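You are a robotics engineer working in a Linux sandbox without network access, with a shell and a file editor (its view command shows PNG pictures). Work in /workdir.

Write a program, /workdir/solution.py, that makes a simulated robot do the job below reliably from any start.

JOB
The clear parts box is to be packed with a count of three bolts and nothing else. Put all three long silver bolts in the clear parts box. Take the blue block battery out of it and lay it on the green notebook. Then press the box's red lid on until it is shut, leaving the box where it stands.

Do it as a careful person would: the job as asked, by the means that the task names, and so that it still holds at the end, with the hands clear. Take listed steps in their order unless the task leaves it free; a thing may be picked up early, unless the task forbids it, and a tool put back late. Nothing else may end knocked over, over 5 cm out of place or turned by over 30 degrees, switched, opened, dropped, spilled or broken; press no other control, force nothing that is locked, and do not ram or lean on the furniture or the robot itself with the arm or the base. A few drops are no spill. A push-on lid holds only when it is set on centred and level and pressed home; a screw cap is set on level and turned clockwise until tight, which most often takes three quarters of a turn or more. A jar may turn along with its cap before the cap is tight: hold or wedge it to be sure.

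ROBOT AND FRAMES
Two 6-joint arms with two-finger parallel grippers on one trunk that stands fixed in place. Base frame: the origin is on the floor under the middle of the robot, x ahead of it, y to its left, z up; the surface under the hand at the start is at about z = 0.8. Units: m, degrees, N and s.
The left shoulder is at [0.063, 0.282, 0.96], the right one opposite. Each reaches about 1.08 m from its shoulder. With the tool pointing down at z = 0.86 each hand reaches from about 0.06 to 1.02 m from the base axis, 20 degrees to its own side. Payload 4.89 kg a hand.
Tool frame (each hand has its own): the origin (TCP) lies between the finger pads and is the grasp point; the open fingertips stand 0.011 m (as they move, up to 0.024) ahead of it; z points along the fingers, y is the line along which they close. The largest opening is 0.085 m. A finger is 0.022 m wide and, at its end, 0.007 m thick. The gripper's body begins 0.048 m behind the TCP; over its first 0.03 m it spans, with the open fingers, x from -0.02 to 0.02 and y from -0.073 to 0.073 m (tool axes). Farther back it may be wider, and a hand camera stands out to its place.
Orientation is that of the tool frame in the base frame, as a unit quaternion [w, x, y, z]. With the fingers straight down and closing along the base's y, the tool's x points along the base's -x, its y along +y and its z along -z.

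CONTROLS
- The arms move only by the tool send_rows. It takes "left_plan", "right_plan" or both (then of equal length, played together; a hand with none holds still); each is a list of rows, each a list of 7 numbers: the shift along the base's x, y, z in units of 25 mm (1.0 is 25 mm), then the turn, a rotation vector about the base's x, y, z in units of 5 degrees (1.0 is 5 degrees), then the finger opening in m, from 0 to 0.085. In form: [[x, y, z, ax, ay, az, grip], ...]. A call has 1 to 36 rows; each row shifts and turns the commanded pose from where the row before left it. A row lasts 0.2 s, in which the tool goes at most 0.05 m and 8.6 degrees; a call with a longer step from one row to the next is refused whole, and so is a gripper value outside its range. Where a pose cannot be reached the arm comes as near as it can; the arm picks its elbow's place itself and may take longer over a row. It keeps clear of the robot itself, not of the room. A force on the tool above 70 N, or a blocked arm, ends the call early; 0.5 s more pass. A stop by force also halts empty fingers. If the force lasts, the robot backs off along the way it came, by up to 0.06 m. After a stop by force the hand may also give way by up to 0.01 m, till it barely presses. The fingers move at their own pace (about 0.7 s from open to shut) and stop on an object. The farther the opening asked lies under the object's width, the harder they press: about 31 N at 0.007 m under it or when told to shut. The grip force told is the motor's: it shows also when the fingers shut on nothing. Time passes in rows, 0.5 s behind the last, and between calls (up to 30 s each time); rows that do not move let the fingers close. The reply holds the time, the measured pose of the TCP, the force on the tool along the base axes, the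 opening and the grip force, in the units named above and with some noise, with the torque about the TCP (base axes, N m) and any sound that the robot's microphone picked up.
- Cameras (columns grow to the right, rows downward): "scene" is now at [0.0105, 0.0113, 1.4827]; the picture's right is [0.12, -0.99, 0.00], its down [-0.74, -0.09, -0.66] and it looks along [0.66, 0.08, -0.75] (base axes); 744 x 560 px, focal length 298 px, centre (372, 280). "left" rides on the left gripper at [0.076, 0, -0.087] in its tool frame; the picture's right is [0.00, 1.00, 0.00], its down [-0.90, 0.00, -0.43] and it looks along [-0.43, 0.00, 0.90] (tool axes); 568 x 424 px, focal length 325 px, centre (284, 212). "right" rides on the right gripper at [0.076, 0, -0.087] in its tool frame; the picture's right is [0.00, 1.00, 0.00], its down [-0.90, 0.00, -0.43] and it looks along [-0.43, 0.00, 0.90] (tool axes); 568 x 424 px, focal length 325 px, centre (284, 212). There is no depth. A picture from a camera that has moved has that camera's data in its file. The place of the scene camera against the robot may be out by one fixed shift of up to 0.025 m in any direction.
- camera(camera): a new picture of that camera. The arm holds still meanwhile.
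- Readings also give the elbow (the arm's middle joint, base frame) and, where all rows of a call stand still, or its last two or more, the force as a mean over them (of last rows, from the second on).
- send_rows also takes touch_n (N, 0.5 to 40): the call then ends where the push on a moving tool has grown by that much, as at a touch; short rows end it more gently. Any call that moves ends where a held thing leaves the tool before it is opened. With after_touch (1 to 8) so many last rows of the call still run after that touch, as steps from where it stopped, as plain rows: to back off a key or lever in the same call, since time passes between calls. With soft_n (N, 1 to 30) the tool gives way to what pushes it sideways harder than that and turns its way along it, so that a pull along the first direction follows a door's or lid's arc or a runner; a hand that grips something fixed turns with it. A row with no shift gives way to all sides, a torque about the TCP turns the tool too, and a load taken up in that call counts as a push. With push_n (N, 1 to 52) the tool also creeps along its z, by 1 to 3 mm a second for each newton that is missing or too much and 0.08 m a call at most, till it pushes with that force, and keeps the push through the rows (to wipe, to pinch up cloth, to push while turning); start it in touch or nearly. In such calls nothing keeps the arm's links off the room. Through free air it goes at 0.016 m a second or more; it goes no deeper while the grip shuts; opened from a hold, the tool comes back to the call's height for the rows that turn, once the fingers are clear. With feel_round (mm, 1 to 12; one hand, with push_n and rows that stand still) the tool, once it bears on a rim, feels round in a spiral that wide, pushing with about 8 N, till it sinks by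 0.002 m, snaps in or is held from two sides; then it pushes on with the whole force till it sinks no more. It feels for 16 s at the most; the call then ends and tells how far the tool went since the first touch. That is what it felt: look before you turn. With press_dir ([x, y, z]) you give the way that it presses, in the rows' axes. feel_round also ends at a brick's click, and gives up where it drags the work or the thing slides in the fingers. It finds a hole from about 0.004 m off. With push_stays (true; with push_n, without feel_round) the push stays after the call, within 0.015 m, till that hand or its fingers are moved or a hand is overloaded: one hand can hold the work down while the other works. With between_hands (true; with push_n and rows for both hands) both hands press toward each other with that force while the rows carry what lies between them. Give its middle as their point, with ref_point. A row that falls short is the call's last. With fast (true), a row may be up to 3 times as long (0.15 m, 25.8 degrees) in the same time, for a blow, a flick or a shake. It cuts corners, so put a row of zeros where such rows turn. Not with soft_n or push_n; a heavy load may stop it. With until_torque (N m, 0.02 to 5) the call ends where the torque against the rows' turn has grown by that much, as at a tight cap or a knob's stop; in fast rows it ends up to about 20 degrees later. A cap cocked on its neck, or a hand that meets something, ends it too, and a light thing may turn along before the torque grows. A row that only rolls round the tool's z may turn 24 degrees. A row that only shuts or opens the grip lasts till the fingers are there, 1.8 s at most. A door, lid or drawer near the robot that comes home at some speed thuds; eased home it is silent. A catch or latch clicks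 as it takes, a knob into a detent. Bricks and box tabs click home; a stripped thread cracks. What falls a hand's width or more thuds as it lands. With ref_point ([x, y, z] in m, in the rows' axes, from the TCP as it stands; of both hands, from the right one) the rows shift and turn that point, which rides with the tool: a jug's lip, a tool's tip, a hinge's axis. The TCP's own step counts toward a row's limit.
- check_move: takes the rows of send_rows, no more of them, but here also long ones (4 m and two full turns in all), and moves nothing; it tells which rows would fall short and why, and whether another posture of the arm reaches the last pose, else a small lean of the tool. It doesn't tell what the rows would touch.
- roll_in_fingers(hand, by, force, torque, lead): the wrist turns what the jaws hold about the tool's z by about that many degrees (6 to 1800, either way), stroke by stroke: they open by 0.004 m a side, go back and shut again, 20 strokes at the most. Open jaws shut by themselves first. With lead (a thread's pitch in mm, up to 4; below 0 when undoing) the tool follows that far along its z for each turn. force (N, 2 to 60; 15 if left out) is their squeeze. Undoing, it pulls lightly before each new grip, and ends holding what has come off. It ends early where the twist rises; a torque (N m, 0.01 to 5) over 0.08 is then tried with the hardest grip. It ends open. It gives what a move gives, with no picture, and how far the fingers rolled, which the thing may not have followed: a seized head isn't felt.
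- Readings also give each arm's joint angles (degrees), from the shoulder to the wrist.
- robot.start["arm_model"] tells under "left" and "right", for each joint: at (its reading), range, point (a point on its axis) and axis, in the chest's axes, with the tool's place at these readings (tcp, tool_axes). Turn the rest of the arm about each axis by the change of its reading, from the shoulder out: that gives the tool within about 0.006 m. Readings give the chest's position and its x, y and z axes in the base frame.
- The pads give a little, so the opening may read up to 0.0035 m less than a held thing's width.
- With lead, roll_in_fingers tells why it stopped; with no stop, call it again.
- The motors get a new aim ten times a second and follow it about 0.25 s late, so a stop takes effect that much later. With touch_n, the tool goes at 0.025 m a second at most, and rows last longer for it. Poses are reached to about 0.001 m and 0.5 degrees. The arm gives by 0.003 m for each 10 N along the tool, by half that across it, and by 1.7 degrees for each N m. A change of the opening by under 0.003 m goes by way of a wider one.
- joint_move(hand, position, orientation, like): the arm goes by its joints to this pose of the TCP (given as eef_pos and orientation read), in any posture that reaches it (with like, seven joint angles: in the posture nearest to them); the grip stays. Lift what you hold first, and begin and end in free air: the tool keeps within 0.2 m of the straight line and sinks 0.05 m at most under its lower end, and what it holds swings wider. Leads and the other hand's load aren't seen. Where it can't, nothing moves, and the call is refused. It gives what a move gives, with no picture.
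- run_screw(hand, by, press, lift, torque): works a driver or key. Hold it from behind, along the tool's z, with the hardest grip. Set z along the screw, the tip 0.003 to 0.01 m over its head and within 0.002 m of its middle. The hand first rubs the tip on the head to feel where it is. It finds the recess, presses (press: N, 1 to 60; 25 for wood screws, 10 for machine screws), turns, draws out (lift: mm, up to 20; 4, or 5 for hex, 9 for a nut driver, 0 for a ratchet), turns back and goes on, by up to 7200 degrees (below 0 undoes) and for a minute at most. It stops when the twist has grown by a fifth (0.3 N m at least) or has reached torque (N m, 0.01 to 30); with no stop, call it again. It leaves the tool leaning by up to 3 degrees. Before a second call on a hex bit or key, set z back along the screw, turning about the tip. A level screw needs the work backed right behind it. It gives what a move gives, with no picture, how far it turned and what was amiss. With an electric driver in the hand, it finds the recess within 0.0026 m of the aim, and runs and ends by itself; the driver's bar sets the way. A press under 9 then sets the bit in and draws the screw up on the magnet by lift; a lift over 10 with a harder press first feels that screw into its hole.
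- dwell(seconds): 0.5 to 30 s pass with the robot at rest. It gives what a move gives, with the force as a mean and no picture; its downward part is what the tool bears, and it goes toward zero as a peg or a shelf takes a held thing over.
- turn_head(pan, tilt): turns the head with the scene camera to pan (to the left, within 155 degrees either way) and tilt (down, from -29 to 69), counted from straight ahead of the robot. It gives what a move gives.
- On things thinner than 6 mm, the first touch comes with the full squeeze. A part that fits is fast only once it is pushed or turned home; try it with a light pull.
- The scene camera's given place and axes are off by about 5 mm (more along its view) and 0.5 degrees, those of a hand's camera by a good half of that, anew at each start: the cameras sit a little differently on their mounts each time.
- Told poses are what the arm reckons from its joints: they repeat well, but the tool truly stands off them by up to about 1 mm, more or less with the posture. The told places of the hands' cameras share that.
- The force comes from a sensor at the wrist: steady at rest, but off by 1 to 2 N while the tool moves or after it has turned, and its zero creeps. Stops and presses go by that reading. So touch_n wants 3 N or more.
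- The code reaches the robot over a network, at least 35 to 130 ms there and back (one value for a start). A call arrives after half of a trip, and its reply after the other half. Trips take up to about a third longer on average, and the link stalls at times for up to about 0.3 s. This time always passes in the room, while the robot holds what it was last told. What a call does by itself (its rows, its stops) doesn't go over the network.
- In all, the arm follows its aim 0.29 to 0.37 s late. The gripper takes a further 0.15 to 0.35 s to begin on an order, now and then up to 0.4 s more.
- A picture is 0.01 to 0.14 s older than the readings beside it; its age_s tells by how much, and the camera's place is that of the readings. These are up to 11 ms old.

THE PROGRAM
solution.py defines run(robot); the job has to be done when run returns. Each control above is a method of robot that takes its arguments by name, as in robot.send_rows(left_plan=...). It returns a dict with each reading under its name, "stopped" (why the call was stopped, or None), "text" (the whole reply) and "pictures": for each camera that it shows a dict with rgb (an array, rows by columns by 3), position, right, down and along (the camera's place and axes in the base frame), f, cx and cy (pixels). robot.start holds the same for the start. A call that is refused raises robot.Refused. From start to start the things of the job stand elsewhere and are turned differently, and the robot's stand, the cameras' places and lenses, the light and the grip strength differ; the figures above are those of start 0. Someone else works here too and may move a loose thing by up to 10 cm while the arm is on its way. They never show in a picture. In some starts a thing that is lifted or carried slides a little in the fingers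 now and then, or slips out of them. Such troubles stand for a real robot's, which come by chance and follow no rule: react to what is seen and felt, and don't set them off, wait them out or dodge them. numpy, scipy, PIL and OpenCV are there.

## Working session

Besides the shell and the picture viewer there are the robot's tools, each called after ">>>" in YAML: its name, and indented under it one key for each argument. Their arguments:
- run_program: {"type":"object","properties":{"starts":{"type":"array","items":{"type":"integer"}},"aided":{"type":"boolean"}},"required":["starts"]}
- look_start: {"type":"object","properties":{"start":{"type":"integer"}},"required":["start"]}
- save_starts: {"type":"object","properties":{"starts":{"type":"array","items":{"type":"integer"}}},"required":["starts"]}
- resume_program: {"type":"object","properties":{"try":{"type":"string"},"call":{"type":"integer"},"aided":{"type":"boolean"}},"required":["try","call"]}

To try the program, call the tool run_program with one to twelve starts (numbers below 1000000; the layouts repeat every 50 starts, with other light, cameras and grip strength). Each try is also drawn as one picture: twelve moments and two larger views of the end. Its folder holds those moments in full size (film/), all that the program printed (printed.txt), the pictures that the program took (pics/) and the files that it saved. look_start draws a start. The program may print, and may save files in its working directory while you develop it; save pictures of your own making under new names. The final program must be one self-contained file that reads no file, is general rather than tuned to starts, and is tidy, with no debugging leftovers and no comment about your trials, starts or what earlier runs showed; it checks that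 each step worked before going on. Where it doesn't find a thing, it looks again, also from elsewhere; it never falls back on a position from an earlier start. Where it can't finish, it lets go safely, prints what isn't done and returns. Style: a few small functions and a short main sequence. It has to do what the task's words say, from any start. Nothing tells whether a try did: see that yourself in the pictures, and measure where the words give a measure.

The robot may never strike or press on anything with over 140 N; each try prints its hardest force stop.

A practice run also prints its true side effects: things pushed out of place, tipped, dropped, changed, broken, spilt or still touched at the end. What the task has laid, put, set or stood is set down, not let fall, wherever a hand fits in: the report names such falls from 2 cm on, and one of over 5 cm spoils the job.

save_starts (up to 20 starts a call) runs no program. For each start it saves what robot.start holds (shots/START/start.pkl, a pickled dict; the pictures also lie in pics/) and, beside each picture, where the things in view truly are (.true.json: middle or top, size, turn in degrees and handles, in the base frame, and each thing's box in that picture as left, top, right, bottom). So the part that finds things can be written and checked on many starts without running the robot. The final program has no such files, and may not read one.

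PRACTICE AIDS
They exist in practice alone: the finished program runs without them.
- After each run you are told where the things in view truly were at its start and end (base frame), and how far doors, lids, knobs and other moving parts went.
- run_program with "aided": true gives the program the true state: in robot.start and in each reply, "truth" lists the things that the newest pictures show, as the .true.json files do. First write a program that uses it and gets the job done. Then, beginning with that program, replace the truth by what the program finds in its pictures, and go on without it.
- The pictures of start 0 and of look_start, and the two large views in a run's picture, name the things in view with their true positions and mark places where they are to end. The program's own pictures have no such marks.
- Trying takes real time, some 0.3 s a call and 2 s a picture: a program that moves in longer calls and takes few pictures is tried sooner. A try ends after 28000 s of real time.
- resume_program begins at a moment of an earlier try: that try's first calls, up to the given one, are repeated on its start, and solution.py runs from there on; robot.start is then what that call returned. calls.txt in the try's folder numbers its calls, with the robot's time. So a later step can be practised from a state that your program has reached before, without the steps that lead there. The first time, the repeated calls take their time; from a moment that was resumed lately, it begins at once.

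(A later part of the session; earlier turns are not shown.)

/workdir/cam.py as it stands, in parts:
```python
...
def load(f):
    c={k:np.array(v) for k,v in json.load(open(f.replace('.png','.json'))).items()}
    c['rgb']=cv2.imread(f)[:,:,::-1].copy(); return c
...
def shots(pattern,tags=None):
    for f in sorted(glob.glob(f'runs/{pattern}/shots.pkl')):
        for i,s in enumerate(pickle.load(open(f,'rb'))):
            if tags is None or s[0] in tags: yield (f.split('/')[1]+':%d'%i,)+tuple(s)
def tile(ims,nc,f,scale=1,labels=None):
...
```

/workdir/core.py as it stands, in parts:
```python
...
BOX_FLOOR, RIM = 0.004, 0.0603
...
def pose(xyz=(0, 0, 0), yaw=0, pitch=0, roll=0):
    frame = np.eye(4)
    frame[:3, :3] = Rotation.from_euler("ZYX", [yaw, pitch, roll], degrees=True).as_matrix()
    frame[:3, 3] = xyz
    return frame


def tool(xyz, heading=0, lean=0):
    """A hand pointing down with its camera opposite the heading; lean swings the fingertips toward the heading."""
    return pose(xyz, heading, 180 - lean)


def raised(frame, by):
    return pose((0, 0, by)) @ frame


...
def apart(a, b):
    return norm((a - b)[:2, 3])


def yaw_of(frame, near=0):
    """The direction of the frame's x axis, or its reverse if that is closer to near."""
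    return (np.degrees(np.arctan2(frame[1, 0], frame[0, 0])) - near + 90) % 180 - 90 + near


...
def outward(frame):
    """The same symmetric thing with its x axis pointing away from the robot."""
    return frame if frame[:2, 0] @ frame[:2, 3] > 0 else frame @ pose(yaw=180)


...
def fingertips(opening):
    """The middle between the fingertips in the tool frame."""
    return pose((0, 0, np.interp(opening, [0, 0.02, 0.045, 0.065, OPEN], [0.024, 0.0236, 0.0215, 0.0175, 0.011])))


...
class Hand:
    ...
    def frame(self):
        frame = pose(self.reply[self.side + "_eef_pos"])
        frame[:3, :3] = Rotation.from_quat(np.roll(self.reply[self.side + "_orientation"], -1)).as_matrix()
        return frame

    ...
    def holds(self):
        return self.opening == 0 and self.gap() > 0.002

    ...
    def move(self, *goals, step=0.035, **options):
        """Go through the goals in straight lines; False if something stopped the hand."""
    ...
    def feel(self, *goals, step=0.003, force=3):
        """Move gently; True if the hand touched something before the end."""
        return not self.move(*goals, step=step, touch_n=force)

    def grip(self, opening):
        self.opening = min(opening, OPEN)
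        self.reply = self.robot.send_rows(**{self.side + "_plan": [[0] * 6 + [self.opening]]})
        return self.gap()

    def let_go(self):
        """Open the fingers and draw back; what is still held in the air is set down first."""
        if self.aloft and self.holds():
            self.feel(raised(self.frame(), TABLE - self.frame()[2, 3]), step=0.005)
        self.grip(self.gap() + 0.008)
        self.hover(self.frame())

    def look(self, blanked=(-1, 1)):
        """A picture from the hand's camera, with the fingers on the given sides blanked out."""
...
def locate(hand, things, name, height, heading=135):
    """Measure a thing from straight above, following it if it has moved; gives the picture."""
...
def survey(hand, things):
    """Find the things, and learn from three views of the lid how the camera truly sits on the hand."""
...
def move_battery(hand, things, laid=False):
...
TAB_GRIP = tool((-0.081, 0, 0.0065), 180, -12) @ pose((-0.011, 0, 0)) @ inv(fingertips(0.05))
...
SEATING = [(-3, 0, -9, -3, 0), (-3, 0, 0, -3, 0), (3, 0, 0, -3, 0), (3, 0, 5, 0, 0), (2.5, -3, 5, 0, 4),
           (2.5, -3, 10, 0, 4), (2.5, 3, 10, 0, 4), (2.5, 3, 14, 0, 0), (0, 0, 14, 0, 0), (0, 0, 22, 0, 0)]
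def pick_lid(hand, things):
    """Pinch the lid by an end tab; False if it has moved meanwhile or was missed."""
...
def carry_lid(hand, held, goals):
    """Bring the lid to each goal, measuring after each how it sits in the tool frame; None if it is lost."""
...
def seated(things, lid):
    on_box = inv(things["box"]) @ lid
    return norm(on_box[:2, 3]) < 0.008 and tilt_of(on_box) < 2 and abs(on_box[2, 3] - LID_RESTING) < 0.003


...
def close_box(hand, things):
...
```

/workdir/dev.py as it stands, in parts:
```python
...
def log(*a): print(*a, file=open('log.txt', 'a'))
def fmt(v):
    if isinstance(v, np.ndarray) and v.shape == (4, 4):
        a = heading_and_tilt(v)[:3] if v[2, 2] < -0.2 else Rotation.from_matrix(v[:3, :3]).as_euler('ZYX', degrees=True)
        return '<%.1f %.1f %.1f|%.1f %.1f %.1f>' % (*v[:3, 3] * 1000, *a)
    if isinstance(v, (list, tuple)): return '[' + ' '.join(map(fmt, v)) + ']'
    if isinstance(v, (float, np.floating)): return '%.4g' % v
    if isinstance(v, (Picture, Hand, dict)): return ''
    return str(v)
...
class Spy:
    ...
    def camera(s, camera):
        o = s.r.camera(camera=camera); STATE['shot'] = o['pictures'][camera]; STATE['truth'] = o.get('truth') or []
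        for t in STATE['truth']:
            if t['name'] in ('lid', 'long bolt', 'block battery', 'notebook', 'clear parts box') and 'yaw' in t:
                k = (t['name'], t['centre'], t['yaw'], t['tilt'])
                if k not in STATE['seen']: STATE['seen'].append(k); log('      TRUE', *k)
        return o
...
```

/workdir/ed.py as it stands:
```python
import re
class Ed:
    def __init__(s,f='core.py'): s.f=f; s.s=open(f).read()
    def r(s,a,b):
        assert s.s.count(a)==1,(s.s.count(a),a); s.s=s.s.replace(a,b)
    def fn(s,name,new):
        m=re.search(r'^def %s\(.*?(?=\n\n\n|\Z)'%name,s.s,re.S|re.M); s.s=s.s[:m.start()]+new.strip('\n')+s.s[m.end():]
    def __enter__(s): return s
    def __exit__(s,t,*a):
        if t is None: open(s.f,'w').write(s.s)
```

```bash
cd /workdir && cat > e.py <<'E'


def experiment(robot):
    hand = Hand(robot, "left"); hand.opening = 0
    hand.reply = robot.dwell(seconds=0.5)
    T0, F0 = np.array(hand.reply['left_wrist_torque']), np.array(hand.reply['left_force'])
    right = Hand(robot, "right"); right.reply = hand.reply
    box = pose((0.905, 0.156, 0.8), 45)
    for i in range(2):
        hand.move(raised(hand.frame(), -0.0012))
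        hand.reply = robot.dwell(seconds=0.5)
        log('RESULT', fmt(inv(box) @ hand.frame()), box[:3, :3].T @ (hand.reply['left_force'] - F0), 1000 * box[:3, :3].T @ (hand.reply['left_wrist_torque'] - T0))
    hand.look(blanked=())
    for xyz, hd in (((-0.07, -0.13, 0.09), 90), ((0.03, -0.13, 0.09), 70)):
        g = box @ tool(xyz, hd + 180, -25)
        right.move(raised(g, 0.15)); right.move(g); right.look()
E
cat core.py dev.py e.py > solution.py
```

```text
(no output)
```

>>> resume_program:
  try: "017_start6"
  call: 161
  aided: true

```text
start 6: the program ran to its end; ended at 257 s after 12 calls; force stops 0; side effects: tub/cap is still touched; picture: runs/018_start6/film.png
truly, at the start (base frame, m): clear parts box middle [0.905, 0.156, 0.83], turned -135.0 degrees; long bolt middle [0.701, 0.089, 0.817], turned -25.0 degrees; long bolt middle [0.758, -0.025, 0.817], turned -25.0 degrees; block battery middle [0.88, 0.131, 0.828], turned -135.0 degrees; notebook middle [0.728, 0.033, 0.806], turned 65.0 degrees; lid middle [0.619, -0.18, 0.818], turned -135.0 degrees; hand brush middle [0.498, -0.133, 0.818], turned -132.0 degrees; pliers middle [0.673, -0.291, 0.808], turned -143.0 degrees; cross screwdriver middle [0.824, -0.145, 0.815], turned -131.0 degrees
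truly, at the end (base frame, m): clear parts box middle [0.907, 0.158, 0.831], turned -136.0 degrees; block battery middle [0.728, 0.038, 0.822], turned 10.0 degrees; notebook middle [0.728, 0.032, 0.806], turned 65.0 degrees; lid middle [0.91, 0.154, 0.87], turned -135.0 degrees; hex key middle [1.015, 0.053, 0.802], turned -125.0 degrees; spare servo middle [0.962, -0.049, 0.821], turned -150.0 degrees; cross screwdriver middle [0.824, -0.145, 0.815], turned -131.0 degrees; spare servo middle [1.039, -0.049, 0.821], turned -110.0 degrees; burnt out servo middle [1.015, -0.131, 0.82], turned -127.0 degrees; black banana plug middle [0.952, -0.223, 0.804], turned -135.0 degrees; wire offcut middle [1.072, -0.102, 0.801], turned 5.0 degrees; square usb plug middle [1.157, 0.08, 0.809], turned -133.0 degrees; pliers middle [0.673, -0.291, 0.808], turned -143.0 degrees; red banana plug middle [1.008, -0.238, 0.804], turned -135.0 degrees; black fan lead middle [0.836, -0.333, 0.802]; wire offcut middle [1.115, -0.098, 0.801], turned -105.0 degrees
truly, parts that move: fan rotor turns from 0 (shut) to 360 (open) degrees: 0 at the start, 0 to 0 on the way, 0 at the end; top tool cabinet drawer slides from 0 (shut) to 315 (open) mm: 0 at the start, 0 to 0 on the way, 0 at the end; upper arm link turns from 15 (shut) to 165 (open) degrees: 42.8 at the start, 42.8 to 42.8 on the way, 42.8 at the end; second tool cabinet drawer slides from 0 (shut) to 315 (open) mm: 0 at the start, 0 to 0 on the way, 0 at the end
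```

```bash
cd /workdir && grep -E "RESULT|move" runs/018_start6/log.txt | cut -c1-150; python3 -c "
from tv import *
S=list(shots('018_start6')); tile([s[2]['rgb'] for s in S[1:]],2,'o.png')"
```

```text
  t245 move <841.8 85.7 874.7|-135.2 10.8 -6.2> err [ 0.1 -0.8  1. ] gap 0.05 F [ 0. -0.  4.]  
RESULT <-94.3 -5.1 74.7|-180.2 3.2 -12.0> [-0.2 -0.1  1.8] [-35.4 -21.2 -10. ]
  t247 move <842.0 85.2 874.5|-135.2 10.7 -6.3> err [ 0.1 -0.5  1. ] gap 0.05 F [-1. -0.  6.]  
RESULT <-94.5 -5.6 74.5|-180.2 3.1 -12.0> [-0.6  0.4  3.3] [-127.3  -56.6  -30. ]
  t253 move <815.6 -109.2 1053.0|-35.3 13.8 13.4> err [-131.8 -123.8   13. ] gap 0.0852 F [-2.  1.  1.]  
  t254 move <819.6 -103.8 1043.4|-35.7 14.2 13.4> err [-127.8 -118.4  153.4] gap 0.0852 F [-2.  1.  0.]  
  t256 move <820.6 -102.5 1043.2|-36.2 14.4 13.3> err [-197.5 -187.8    3.2] gap 0.0852 F [-2.  1.  1.]  
  t256 move <822.7 -98.5 1040.1|-36.7 14.6 13.0> err [-195.4 -183.8  150.1] gap 0.0852 F [-2.  1.  0.]  
```

View /workdir/o.png

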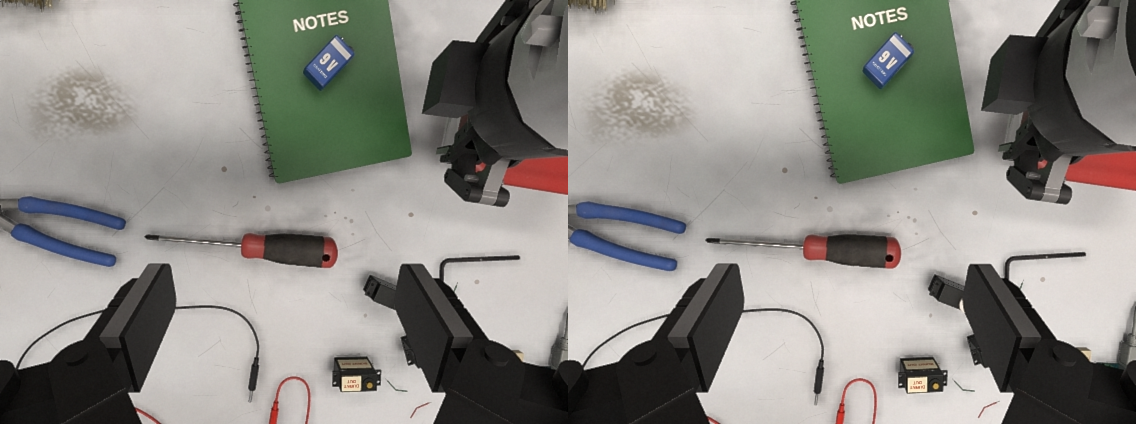

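```bash
cd /workdir && cat > e.py <<'E'


def experiment(robot):
    hand = Hand(robot, "left"); hand.opening = 0
    hand.reply = robot.dwell(seconds=0.5)
    box = pose((0.907, 0.158, 0.8), 45); base = hand.frame()
    held = inv(base) @ pose((0.9083, 0.1559, 0.8522), 45.2, -0.1, 4.1)
    for dx, dy in ((0, 0), (0, -2), (0, -4), (0, -7), (0, 1), (0, 2), (0, 3), (0,4), (-1, 0), (-2, 0)):
        g = pose(box[:3, :3] @ (dx / 1000, dy / 1000, 0.003)) @ base
        hand.move(raised(hand.frame(), g[2, 3] - hand.frame()[2, 3]), g, step=0.003)
        T0, F0 = np.array(hand.reply['left_wrist_torque']), np.array(hand.reply['left_force'])
        t = hand.feel(raised(g, -0.009), step=0.001)
        at = inv(box) @ hand.frame() @ held
        hand.move(raised(hand.frame(), -0.001))
        hand.reply = robot.dwell(seconds=0.5)
        log('RESULT', dx, dy, t, fmt(at), box[:3, :3].T @ (hand.reply['left_force'] - F0), 1000 * box[:3, :3].T @ (hand.reply['left_wrist_torque'] - T0))
        robot.camera(camera='scene')
    hand.move(raised(hand.frame(), 0.05), step=0.01)
    hand.move(tool((0.6, 0.1, 1.1), -90, -12), tool((0.6, 0.0, 1.15), -90, -55))
    right = Hand(robot, "right"); right.reply = hand.reply
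    right.move(tool((0.6, -0.25, 1.1), 90, 40), tool((0.6, -0.2, 1.1), 90, 100)); right.look()
E
sed -i 's/hand.move(tool((0.6, 0.1, 1.1), -90, -12), tool((0.6, 0.0, 1.15), -90, -55))/hand.move(tool((0.6, 0.2, 1.1), -90, -12), tool((0.6, 0.2, 1.1), 90, -12), tool((0.6, 0.05, 1.17), 90, -60))/' e.py
cat core.py dev.py e.py > solution.py
```

```text
(no output)
```

>>> resume_program:
  try: "017_start6"
  call: 161
  aided: true

```text
start 6: the program ran to its end; ended at 318 s after 56 calls; force stops 0; side effects: tub/cap is still touched; picture: runs/019_start6/film.png
truly, at the start (base frame, m): clear parts box middle [0.905, 0.156, 0.83], turned -135.0 degrees; long bolt middle [0.701, 0.089, 0.817], turned -25.0 degrees; long bolt middle [0.758, -0.025, 0.817], turned -25.0 degrees; block battery middle [0.88, 0.131, 0.828], turned -135.0 degrees; notebook middle [0.728, 0.033, 0.806], turned 65.0 degrees; lid middle [0.619, -0.18, 0.818], turned -135.0 degrees; hand brush middle [0.498, -0.133, 0.818], turned -132.0 degrees; pliers middle [0.673, -0.291, 0.808], turned -143.0 degrees; cross screwdriver middle [0.824, -0.145, 0.815], turned -131.0 degrees
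truly, at the end (base frame, m): clear parts box middle [0.907, 0.157, 0.83], turned -135.0 degrees; block battery middle [0.728, 0.038, 0.822], turned 10.0 degrees; notebook middle [0.728, 0.032, 0.806], turned 65.0 degrees; lid middle [0.6, -0.015, 1.238], turned 90.0 degrees; pliers middle [0.673, -0.291, 0.808], turned -143.0 degrees; hand brush middle [0.498, -0.133, 0.818], turned -132.0 degrees; cross screwdriver middle [0.824, -0.145, 0.815], turned -131.0 degrees; insulating tape middle [0.679, -0.467, 0.809], turned -135.0 degrees; black fan lead middle [0.836, -0.333, 0.802]
```

```bash
cd /workdir && grep -E "RESULT|TRUE (clear|lid)" runs/019_start6/log.txt | cut -c1-150; python3 -c "
from tv import *
S=list(shots('019_start6')); tile([s[2]['rgb'] for s in S],1,'o.png',1.6)"
```

```text
RESULT 0 0 True <-0.8 -2.5 52.1|0.2 0.1 4.3> [-1.1  1.   1.6] [-176.8 -106.1  -30. ]
      TRUE clear parts box [0.906, 0.158, 0.831] -136.0 0
      TRUE lid [0.91, 0.155, 0.87] -135.0 4
RESULT 0 -2 True <-0.7 -4.6 54.0|0.2 -0.0 4.2> [-0.3 -1.3 -0.3] [148.5 -35.4  30. ]
      TRUE clear parts box [0.907, 0.158, 0.83] -135.0 0
      TRUE lid [0.912, 0.154, 0.871] -135.0 4
RESULT 0 -4 True <-0.5 -6.2 50.0|0.2 -0.2 4.0> [0.9 0.4 3.4] [-42.4  99.   10. ]
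      TRUE clear parts box [0.907, 0.158, 0.831] -135.0 0
      TRUE lid [0.912, 0.153, 0.868] -135.0 4
RESULT 0 -7 True <-0.5 -9.2 49.8|0.2 -0.2 4.0> [-1.   0.   2.5] [   7.1 -205.1  -30. ]
      TRUE clear parts box [0.908, 0.158, 0.831] -135.0 0
      TRUE lid [0.915, 0.151, 0.868] -135.0 4
RESULT 0 1 True <-0.9 -1.3 49.6|0.2 -0.1 4.0> [0.8 0.7 2.4] [-70.7  70.7 -10. ]
      TRUE lid [0.909, 0.156, 0.868] -135.0 4
RESULT 0 2 True <-0.2 -0.6 52.6|0.2 -0.1 4.0> [-0.6 -0.9  2.3] [  77.8 -106.1   30. ]
      TRUE lid [0.909, 0.157, 0.87] -135.0 4
RESULT 0 3 False <0.1 0.2 46.2|0.2 -0.1 3.8> [-0.2  0.4  0. ] [-35.4 -21.2   0. ]
      TRUE clear parts box [0.908, 0.158, 0.83] -135.0 0
      TRUE lid [0.908, 0.158, 0.865] -135.0 4
RESULT 0 4 True <-1.0 1.5 53.8|0.2 0.1 4.2> [-0.  -1.   3.6] [  7.1 -77.8  40. ]
      TRUE lid [0.907, 0.157, 0.874] -135.0 4
RESULT -1 0 True <-1.9 -2.1 50.3|0.1 -0.5 4.3> [ 0.4 -0.8  2.7] [127.3  -0.   30. ]
      TRUE clear parts box [0.907, 0.157, 0.831] -135.0 0
      TRUE lid [0.908, 0.154, 0.87] -135.0 5
RESULT -2 0 True <-2.8 -2.6 50.0|0.2 -0.2 4.0> [0.4 1.  3.1] [-91.9  77.8   0. ]
      TRUE lid [0.908, 0.153, 0.869] -135.0 4
      TRUE clear parts box [0.907, 0.157, 0.83] -135.0 0
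      TRUE lid [0.6, -0.015, 1.238] 90.0 50
```

View /workdir/o.png

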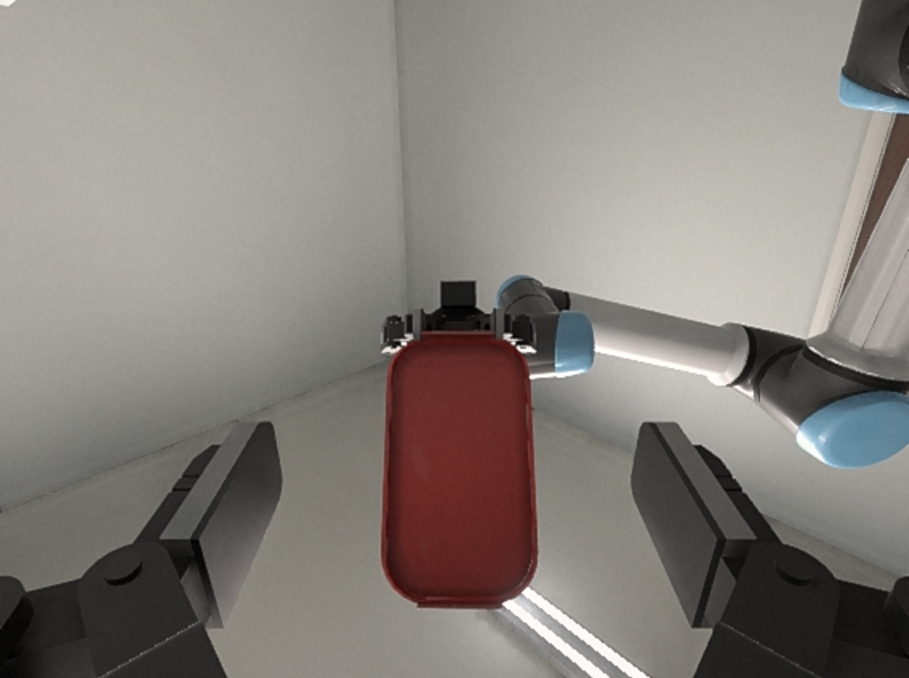

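```bash
cd /workdir && cat > e.py <<'E'


def experiment(robot):
    hand, things = Hand(robot, "left"), {}
    survey(hand, things)
    rs = np.random.RandomState(int(robot.start['left_eef_pos'][0] * 1e4))
    for off, h in [(0.081, 0.0065), (0.0825, 0.0055), (0.0835, 0.005), (0.081, 0.0065), (0.0825, 0.0055), (0.0835, 0.005)]:
        locate(hand, things, "box", 0.29, -135)
        locate(hand, things, "lid", 0.31, -135)
        home = things["lid"]
        G = globals()['TAB_GRIP'] = tool((-off, 0, h), 180, -12) @ pose((-0.011, 0, 0)) @ inv(fingertips(0.05))
        if not pick_lid(hand, things):
            log('RESULT nopick', off); hand.let_go(); continue
        rim = raised(things["box"], RIM)
        held = carry_lid(hand, inv(G), [raised(home, 0.095), raised(rim, 0.03)])
        if held is None:
            log('RESULT lost', off); hand.let_go(); continue
        out = []
        for k in range(5):
            dx, dy = rs.uniform(-1, 1, 2)
            way = [rim @ pose(((x + dx) / 1000, (y + dy) / 1000, 0), 0, p, r) @ pose((0, 0, -d / 1000)) @ inv(held) for x, y, d, p, r in SEATING]
            hand.move(way[0], step=0.005)
            t = hand.feel(*way[1:], step=0.0025, force=4)
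            lid = hand.frame() @ held
            out.append(round(float(lid[2, 3] * 1000 - 800), 1))
            hand.move(raised(hand.frame(), 0.035), step=0.01)
            if not hand.holds(): break
            if lid[2, 3] < 0.845: rim = pose((*lid[:2, 3], 0.8603), yaw_of(lid)) @ pose((0.0007, 0.0007, 0))
            else:
                b = [t for t in robot.camera(camera='scene')['truth'] if t['name'] == 'clear parts box']
                if not b: break
                rim = outward(pose((*b[0]['centre'][:2], 0.8603), b[0]['yaw']))
        h2 = carry_lid(hand, held, [raised(home, 0.09)])
        log('RESULT', off, fmt(G @ held), out, fmt(G @ h2) if h2 is not None else None)
        if h2 is not None:
            hand.move(raised(home, 0.012) @ inv(h2)); hand.feel(raised(home, -0.003) @ inv(h2))
        hand.let_go()
E
cat core.py dev.py e.py > solution.py
```

```text
(no output)
```

>>> run_program:
  starts: [5,6,11]
  aided: true

```text
start 5: the program ran to its end; ended at 490 s after 228 calls; force stops 0; side effects: none; picture: runs/020_start5/film.png
truly, at the start (base frame, m): long bolt middle [0.587, -0.001, 0.817], turned 143.0 degrees; clear parts box middle [0.87, 0.12, 0.83], turned -135.0 degrees; long bolt middle [0.667, -0.061, 0.817], turned 143.0 degrees; long bolt middle [0.635, 0.063, 0.817], turned 143.0 degrees; block battery middle [0.845, 0.095, 0.828], turned -135.0 degrees; notebook middle [0.652, 0.0, 0.806], turned -127.0 degrees; lid middle [0.583, -0.216, 0.818], turned -135.0 degrees; hand brush middle [0.462, -0.169, 0.818], turned -132.0 degrees; pliers middle [0.638, -0.327, 0.808], turned -143.0 degrees
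truly, at the end (base frame, m): long bolt middle [0.587, -0.001, 0.817], turned 143.0 degrees; clear parts box middle [0.872, 0.142, 0.83], turned -136.0 degrees; notebook middle [0.652, 0.0, 0.806], turned -127.0 degrees; lid middle [0.576, -0.202, 0.818], turned -144.0 degrees; hand brush middle [0.462, -0.169, 0.818], turned -132.0 degrees; pliers middle [0.638, -0.327, 0.808], turned -143.0 degrees; insulating tape middle [0.643, -0.502, 0.809], turned -135.0 degrees; black fan lead middle [0.801, -0.369, 0.802]; cross screwdriver middle [0.788, -0.18, 0.815], turned -131.0 degrees; top tool cabinet drawer middle [0.599, -0.175, 0.537], slid to 0.0 (shut 0.0, open 0.315); red fan lead middle [0.933, -0.348, 0.802]; test fan middle [0.912, -0.46, 0.844], turned -135.0 degrees
truly, parts that move: fan rotor turns from 0 (shut) to 360 (open) degrees: 0 at the start, 0 to 0 on the way, 0 at the end; top tool cabinet drawer slides from 0 (shut) to 315 (open) mm: 0 at the start, 0 to 0 on the way, 0 at the end; second tool cabinet drawer slides from 0 (shut) to 315 (open) mm: 0 at the start, 0 to 0 on the way, 0 at the end

start 6: the program ran to its end; ended at 557 s after 252 calls; force stops 0; side effects: none; picture: runs/020_start6/film.png
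truly, at the start (base frame, m): clear parts box middle [0.905, 0.156, 0.83], turned -135.0 degrees; long bolt middle [0.701, 0.089, 0.817], turned -25.0 degrees; long bolt middle [0.758, -0.025, 0.817], turned -25.0 degrees; block battery middle [0.88, 0.131, 0.828], turned -135.0 degrees; notebook middle [0.728, 0.033, 0.806], turned 65.0 degrees; lid middle [0.619, -0.18, 0.818], turned -135.0 degrees; hand brush middle [0.498, -0.133, 0.818], turned -132.0 degrees; pliers middle [0.673, -0.291, 0.808], turned -143.0 degrees; cross screwdriver middle [0.824, -0.145, 0.815], turned -131.0 degrees
truly, at the end (base frame, m): clear parts box middle [0.906, 0.188, 0.83], turned -136.0 degrees; notebook middle [0.728, 0.033, 0.806], turned 65.0 degrees; lid middle [0.62, -0.184, 0.818], turned -136.0 degrees; hand brush middle [0.498, -0.133, 0.818], turned -132.0 degrees; pliers middle [0.673, -0.291, 0.808], turned -143.0 degrees; insulating tape middle [0.679, -0.467, 0.809], turned -135.0 degrees; black fan lead middle [0.836, -0.333, 0.802]; cross screwdriver middle [0.824, -0.145, 0.815], turned -131.0 degrees; top tool cabinet drawer middle [0.635, -0.14, 0.537], slid to 0.0 (shut 0.0, open 0.315); red fan lead middle [0.969, -0.313, 0.802]; test fan middle [0.948, -0.424, 0.844], turned -135.0 degrees
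truly, parts that move: fan rotor turns from 0 (shut) to 360 (open) degrees: 0 at the start, 0 to 0 on the way, 0 at the end; top tool cabinet drawer slides from 0 (shut) to 315 (open) mm: 0 at the start, 0 to 0 on the way, 0 at the end; second tool cabinet drawer slides from 0 (shut) to 315 (open) mm: 0 at the start, 0 to 0 on the way, 0 at the end

start 11: the program ran to its end; ended at 558 s after 253 calls; force stops 0; side effects: none; picture: runs/020_start11/film.png
truly, at the start (base frame, m): long bolt middle [0.741, 0.003, 0.817], turned -34.0 degrees; clear parts box middle [0.87, 0.12, 0.83], turned -135.0 degrees; long bolt middle [0.658, 0.059, 0.817], turned -34.0 degrees; long bolt middle [0.696, -0.063, 0.817], turned -34.0 degrees; block battery middle [0.845, 0.096, 0.828], turned -135.0 degrees; notebook middle [0.676, -0.001, 0.806], turned 56.0 degrees; lid middle [0.583, -0.216, 0.818], turned -135.0 degrees; pliers middle [0.638, -0.327, 0.808], turned -143.0 degrees; hand brush middle [0.462, -0.169, 0.818], turned -132.0 degrees; cross screwdriver middle [0.788, -0.18, 0.815], turned -131.0 degrees; black fan lead middle [0.801, -0.369, 0.802]; insulating tape middle [0.644, -0.502, 0.809], turned -135.0 degrees
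truly, at the end (base frame, m): clear parts box middle [0.877, 0.154, 0.83], turned -138.0 degrees; notebook middle [0.676, -0.001, 0.806], turned 56.0 degrees; lid middle [0.581, -0.213, 0.818], turned -135.0 degrees; hand brush middle [0.462, -0.169, 0.818], turned -132.0 degrees; pliers middle [0.638, -0.327, 0.808], turned -143.0 degrees; insulating tape middle [0.644, -0.502, 0.809], turned -135.0 degrees; black fan lead middle [0.801, -0.369, 0.802]; cross screwdriver middle [0.788, -0.18, 0.815], turned -131.0 degrees; top tool cabinet drawer middle [0.599, -0.175, 0.537], slid to 0.0 (shut 0.0, open 0.315); red fan lead middle [0.934, -0.348, 0.802]; test fan middle [0.912, -0.459, 0.844], turned -135.0 degrees
truly, parts that move: fan rotor turns from 0 (shut) to 360 (open) degrees: 0 at the start, 0 to 0 on the way, 0 at the end; top tool cabinet drawer slides from 0 (shut) to 315 (open) mm: 0 at the start, 0 to 0 on the way, 0 at the end; second tool cabinet drawer slides from 0 (shut) to 315 (open) mm: 0 at the start, 0 to 0 on the way, 0 at the end
```

```bash
cd /workdir && grep -h RESULT runs/020_start*/log.txt | sort -s -k2,2 | cut -c8-150
```

```text
0.081 <0.4 0.0 1.4|-0.1 -0.4 0.4> [51.8, 51.9, 42.1, 42.0, 42.1] <0.1 0.2 2.3|-0.0 -0.8 0.8>
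0.081 <-0.3 -0.4 1.0|-0.3 -0.2 0.0> [42.3, 42.2, 42.2, 42.0, 41.8] <-0.3 -0.1 1.6|-0.3 -0.4 0.7>
0.081 <0.4 -0.1 0.2|-0.2 0.1 -0.0> [42.2, 42.1, 42.0, 42.2, 41.9] <0.0 -0.5 0.9|-0.3 0.1 0.4>
0.081 <1.1 -0.8 0.4|-0.5 -0.6 -0.1> [41.9, 41.9, 41.8, 41.2, 41.2] <0.7 -1.0 1.3|-0.7 -1.0 0.3>
0.081 <0.5 0.0 -0.0|0.2 0.1 0.3> [42.6, 42.7, 42.5, 42.5, 42.5] <0.1 0.1 0.6|0.1 -0.1 0.5>
0.081 <0.5 0.1 -0.2|-0.1 -0.2 -0.3> [42.0, 42.1, 42.9, 42.1, 42.0] <0.2 -0.2 0.5|-0.2 -0.3 0.1>
0.0825 <-0.3 0.3 0.6|0.1 -0.0 0.3> [42.7, 42.4, 42.0, 42.6, 42.8] <-0.0 0.2 1.3|0.0 -0.5 0.9>
0.0825 <0.3 -0.2 1.0|-0.2 -0.3 0.2> [42.8, 42.4, 42.5, 42.0, 42.3] <0.6 0.1 1.7|-0.2 -1.0 0.6>
0.0825 <-0.0 0.1 0.2|0.1 -0.1 -0.4> [42.3, 42.0, 41.8, 42.1, 41.6] <-0.2 -0.2 0.4|-0.2 -0.0 0.1>
0.0825 <-0.2 0.5 -0.3|0.1 0.1 -0.4> [42.3, 41.8, 42.0, 42.3, 42.0] <-0.2 0.0 0.3|-0.1 0.2 0.1>
0.0825 <0.9 -0.8 1.3|-0.4 -0.8 0.2> [51.4, 42.5, 42.2, 41.8, 42.2] <1.1 -0.5 2.0|-0.3 -0.9 0.6>
0.0825 <0.5 -0.4 0.1|-0.3 -0.3 0.5> [41.9, 42.3, 42.2, 41.9, 42.0] <0.3 -0.4 1.0|-0.4 -0.5 1.0>
0.0835 <0.5 -0.0 0.5|-0.1 -0.3 -0.2> [42.6, 42.1, 42.1, 42.3, 42.6] <0.5 -0.3 1.4|-0.4 -0.7 0.5>
0.0835 <0.3 -0.4 0.3|-0.2 -0.2 0.0> [42.9, 42.9, 42.1, 42.0, 41.7] <0.5 0.0 1.3|-0.2 -0.9 0.7>
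0.0835 <-0.5 0.2 -0.1|0.0 -0.2 0.6> [42.2, 41.9, 42.2, 42.2, 42.2] <-0.2 0.2 0.2|0.0 -0.2 1.1>
0.0835 <-0.0 -0.0 0.4|-0.0 -0.5 -0.1> [42.2, 42.6, 41.7, 41.7, 42.0] <0.1 -0.0 1.5|-0.1 -1.0 0.6>
0.0835 <-0.3 0.8 -0.5|0.3 -0.3 0.2> [42.6, 42.4, 41.7, 42.4, 42.2] <0.5 0.5 1.7|0.3 -1.1 0.7>
nopick 0.0835
```

```bash
cd /workdir && grep -h -B14 "RESULT nopick" runs/020_start*/log.txt | grep -v "look #" | cut -c1-140; grep -h -A3 "grip 0.0560" runs/020_start*/log.txt | grep -E "grip 0.0000" | awk '{print $4}' | tr '\n' ' '; echo; grep -B9 -A7 "pick_bolt -> False" runs/017_start9/log.txt | grep -E "TRUE|choose|feel|grip 0.0000|pick" | cut -c1-130
```

```text
  t473 move <545.4 -249.9 1005.8|-134.7 10.9 -10.6> err [ 0.2 -0.3 -0.5] gap 0.0852 F [ 0. -0. -0.]  
      TRUE lid [0.581, -0.213, 0.818] -134.0 0
fit lid -> [1 <580.4 -212.7 799.5|45.8 0.1 -0.0>]
choose_grip -> [<511.7 -283.2 822.5|-134.2 8.5 -8.3> 0.065]
  t475 move <511.9 -283.2 910.5|-134.6 8.7 -8.3> err [0.2 0.  0.5] gap 0.0653 F [0. 0. 0.]  
fit lid -> [1 <580.3 -212.8 799.5|45.7 0.1 -0.0>]
  t479 feel <512.2 -283.0 853.1|-134.6 8.7 -8.2> err [0.6 0.3 0.6] gap 0.0653 F [-0.  0.  0.]  
  t482 feel <511.0 -283.2 822.2|-134.1 8.0 -8.7> err [-0.6  0.1 -0.3] gap 0.0653 F [0. 0. 0.]  
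  grip 0.0560 -> 0.0564 F [0. 0. 0.]  
  grip 0.0520 -> 0.0524 F [ 1. -0.  1.]  
  grip 0.0000 -> 0.0 F [-2.  2.  8.]  
pick_lid -> False
RESULT nopick 0.0835
0.05 0.05 0.05 0.05 0.05 0.05 0.05 0.05 0.05 0.05 0.05 0.0 0.05 0.05 0.05 0.05 0.05 0.05 
choose_grip -> [<677.8 -21.5 836.6|44.0 0.0 -0.0> 0.02]
  t101 feel <678.1 -20.4 843.2|44.2 -0.1 -0.0> err [0.3 1.1 0.6] gap 0.02 F [ 0. -1.  0.]  
  t103 feel <678.0 -20.6 836.8|44.0 0.0 0.0> err [ 0.2  0.9 16.2] gap 0.02 F [-0.  0.  1.] TOUCH 
  grip 0.0000 -> 0.0037 F [-1.  0.  1.]  
pick_bolt -> False
      TRUE long bolt [0.678, -0.021, 0.816] -139.0 90
      TRUE long bolt [0.608, 0.022, 0.816] -147.0 30
choose_grip -> [<609.7 22.1 836.6|32.0 0.0 -0.0> 0.02]
  t155 feel <610.8 22.2 842.3|32.2 0.3 -0.3> err [ 1.1  0.1 -0.3] gap 0.02 F [ 0. -0.  1.]  
  t156 feel <610.5 22.2 837.1|32.2 -0.3 0.2> err [ 0.8  0.1 16.5] gap 0.02 F [-1.  0.  0.] TOUCH 
  grip 0.0000 -> 0.0 F [-1. -0. -1.]  
pick_bolt -> False
      TRUE long bolt [0.691, -0.014, 0.816] -161.0 30
```

```bash
cd /workdir && cat > t2.py <<'E'
from ed import Ed
with Ed() as e:
    e.r("tool((-0.081, 0, 0.0065), 180, -12)","tool((-0.082, 0, 0.006), 180, -12)")
    e.r('''SEATING = [(-3, 0, -9, -3, 0), (-3, 0, 0, -3, 0), (3, 0, 0, -3, 0), (3, 0, 5, 0, 0), (2.5, -3, 5, 0, 4),
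           (2.5, -3, 10, 0, 4), (2.5, 3, 10, 0, 4), (2.5, 3, 14, 0, 0), (0, 0, 14, 0, 0), (0, 0, 22, 0, 0)]''',
'''SEATING = [(-3, 0, -9, -3, 0), (-3, 0, 0, -3, 0), (3, 0, 0, -3, 0), (3, 0, 5, 0, 0), (2, -3, 5, 0, 4),
           (2, -3, 10, 0, 4), (2, 3, 10, 0, 4), (2, 3, 14, 0, 0), (0, 0, 14, 0, 0), (0, 0, 22, 0, 0)]''')
    e.fn('set_lid_on','''
def set_lid_on(hand, things, rest):
    """Set the held lid on the box, or back at its resting place if it will not seat."""
    rim, lid, held = raised(things["box"], RIM), hand.frame() @ inv(TAB_GRIP), inv(TAB_GRIP)
    near = rim @ pose((-0.2, 0, 0.035))
    way = [raised(lid, max(near[2, 3] - lid[2, 3], 0.04))] + [near] * int(apart(lid, rim) > 0.22)
    for nudged in (rim, rim @ pose((0.0015, 0.001, 0))):
        held, way = carry_lid(hand, held, way + [raised(nudged, 0.03)]), []
        if held is None:
            return
        first, *others = [nudged @ pose((x / 1000, y / 1000, 0), 0, *tilt) @ pose((0, 0, -depth / 1000)) @ inv(held)
                          for x, y, depth, *tilt in SEATING]
        hand.move(first, step=0.005)
        if hand.feel(*others, step=0.0025, force=4) and seated(things, hand.frame() @ held):
            return
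    held = carry_lid(hand, held, [raised(rim, 0.03), near, raised(rest, 0.07)])
    if held is not None:
        hand.feel(raised(rest, -0.005) @ inv(held), step=0.005)
''')
E
python3 t2.py
cat > e.py <<'E'


def drop_lid(hand, things, where, yaw=0):
    for _ in range(3):
        locate(hand, things, "box", 0.29, -135); locate(hand, things, "lid", 0.31, -135)
        if pick_lid(hand, things): break
        hand.let_go()
    hand.move(raised(hand.frame(), 0.095), things["box"] @ pose(where, yaw) @ TAB_GRIP, step=0.025)
    hand.grip(0.065); log('RESULT dropped', where)
    things["lid"] = hand.frame() @ inv(TAB_GRIP)
    hand.let_go()


def experiment(robot):
    hand, things = Hand(robot, "left"), {}
    survey(hand, things)
    move_battery(hand, things)
    k = CASES[[round(robot.start['left_eef_pos'][0], 4) == s for s in KEYS].index(True)]
    rest = things["lid"]
    drop_lid(hand, things, k)
    try:
        close_box(hand, things)
        move_battery(hand, things, laid=True)
    except Trouble as t: log('RESULT trouble', t)
    hand.let_go()
CASES = [(-0.33, -0.015, 0.095), (-0.26, 0, 0.095), (-0.19, 0, 0.095), (-0.13, 0, 0.093), (-0.07, 0, 0.092), (-0.02, 0, 0.09), (0, 0, 0.09)]
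E
python3 - <<'E' >> e.py
import pickle
print('KEYS =',[round(pickle.load(open(f'shots/{s}/start.pkl','rb'))['left_eef_pos'][0],4) for s in (12,13,14,15,16,17,18)])
E
tail -1 e.py; cat core.py dev.py e.py > solution.py
```

```text
KEYS = [0.5063, 0.5287, 0.5174, 0.5702, 0.5151, 0.4948, 0.6082]
```

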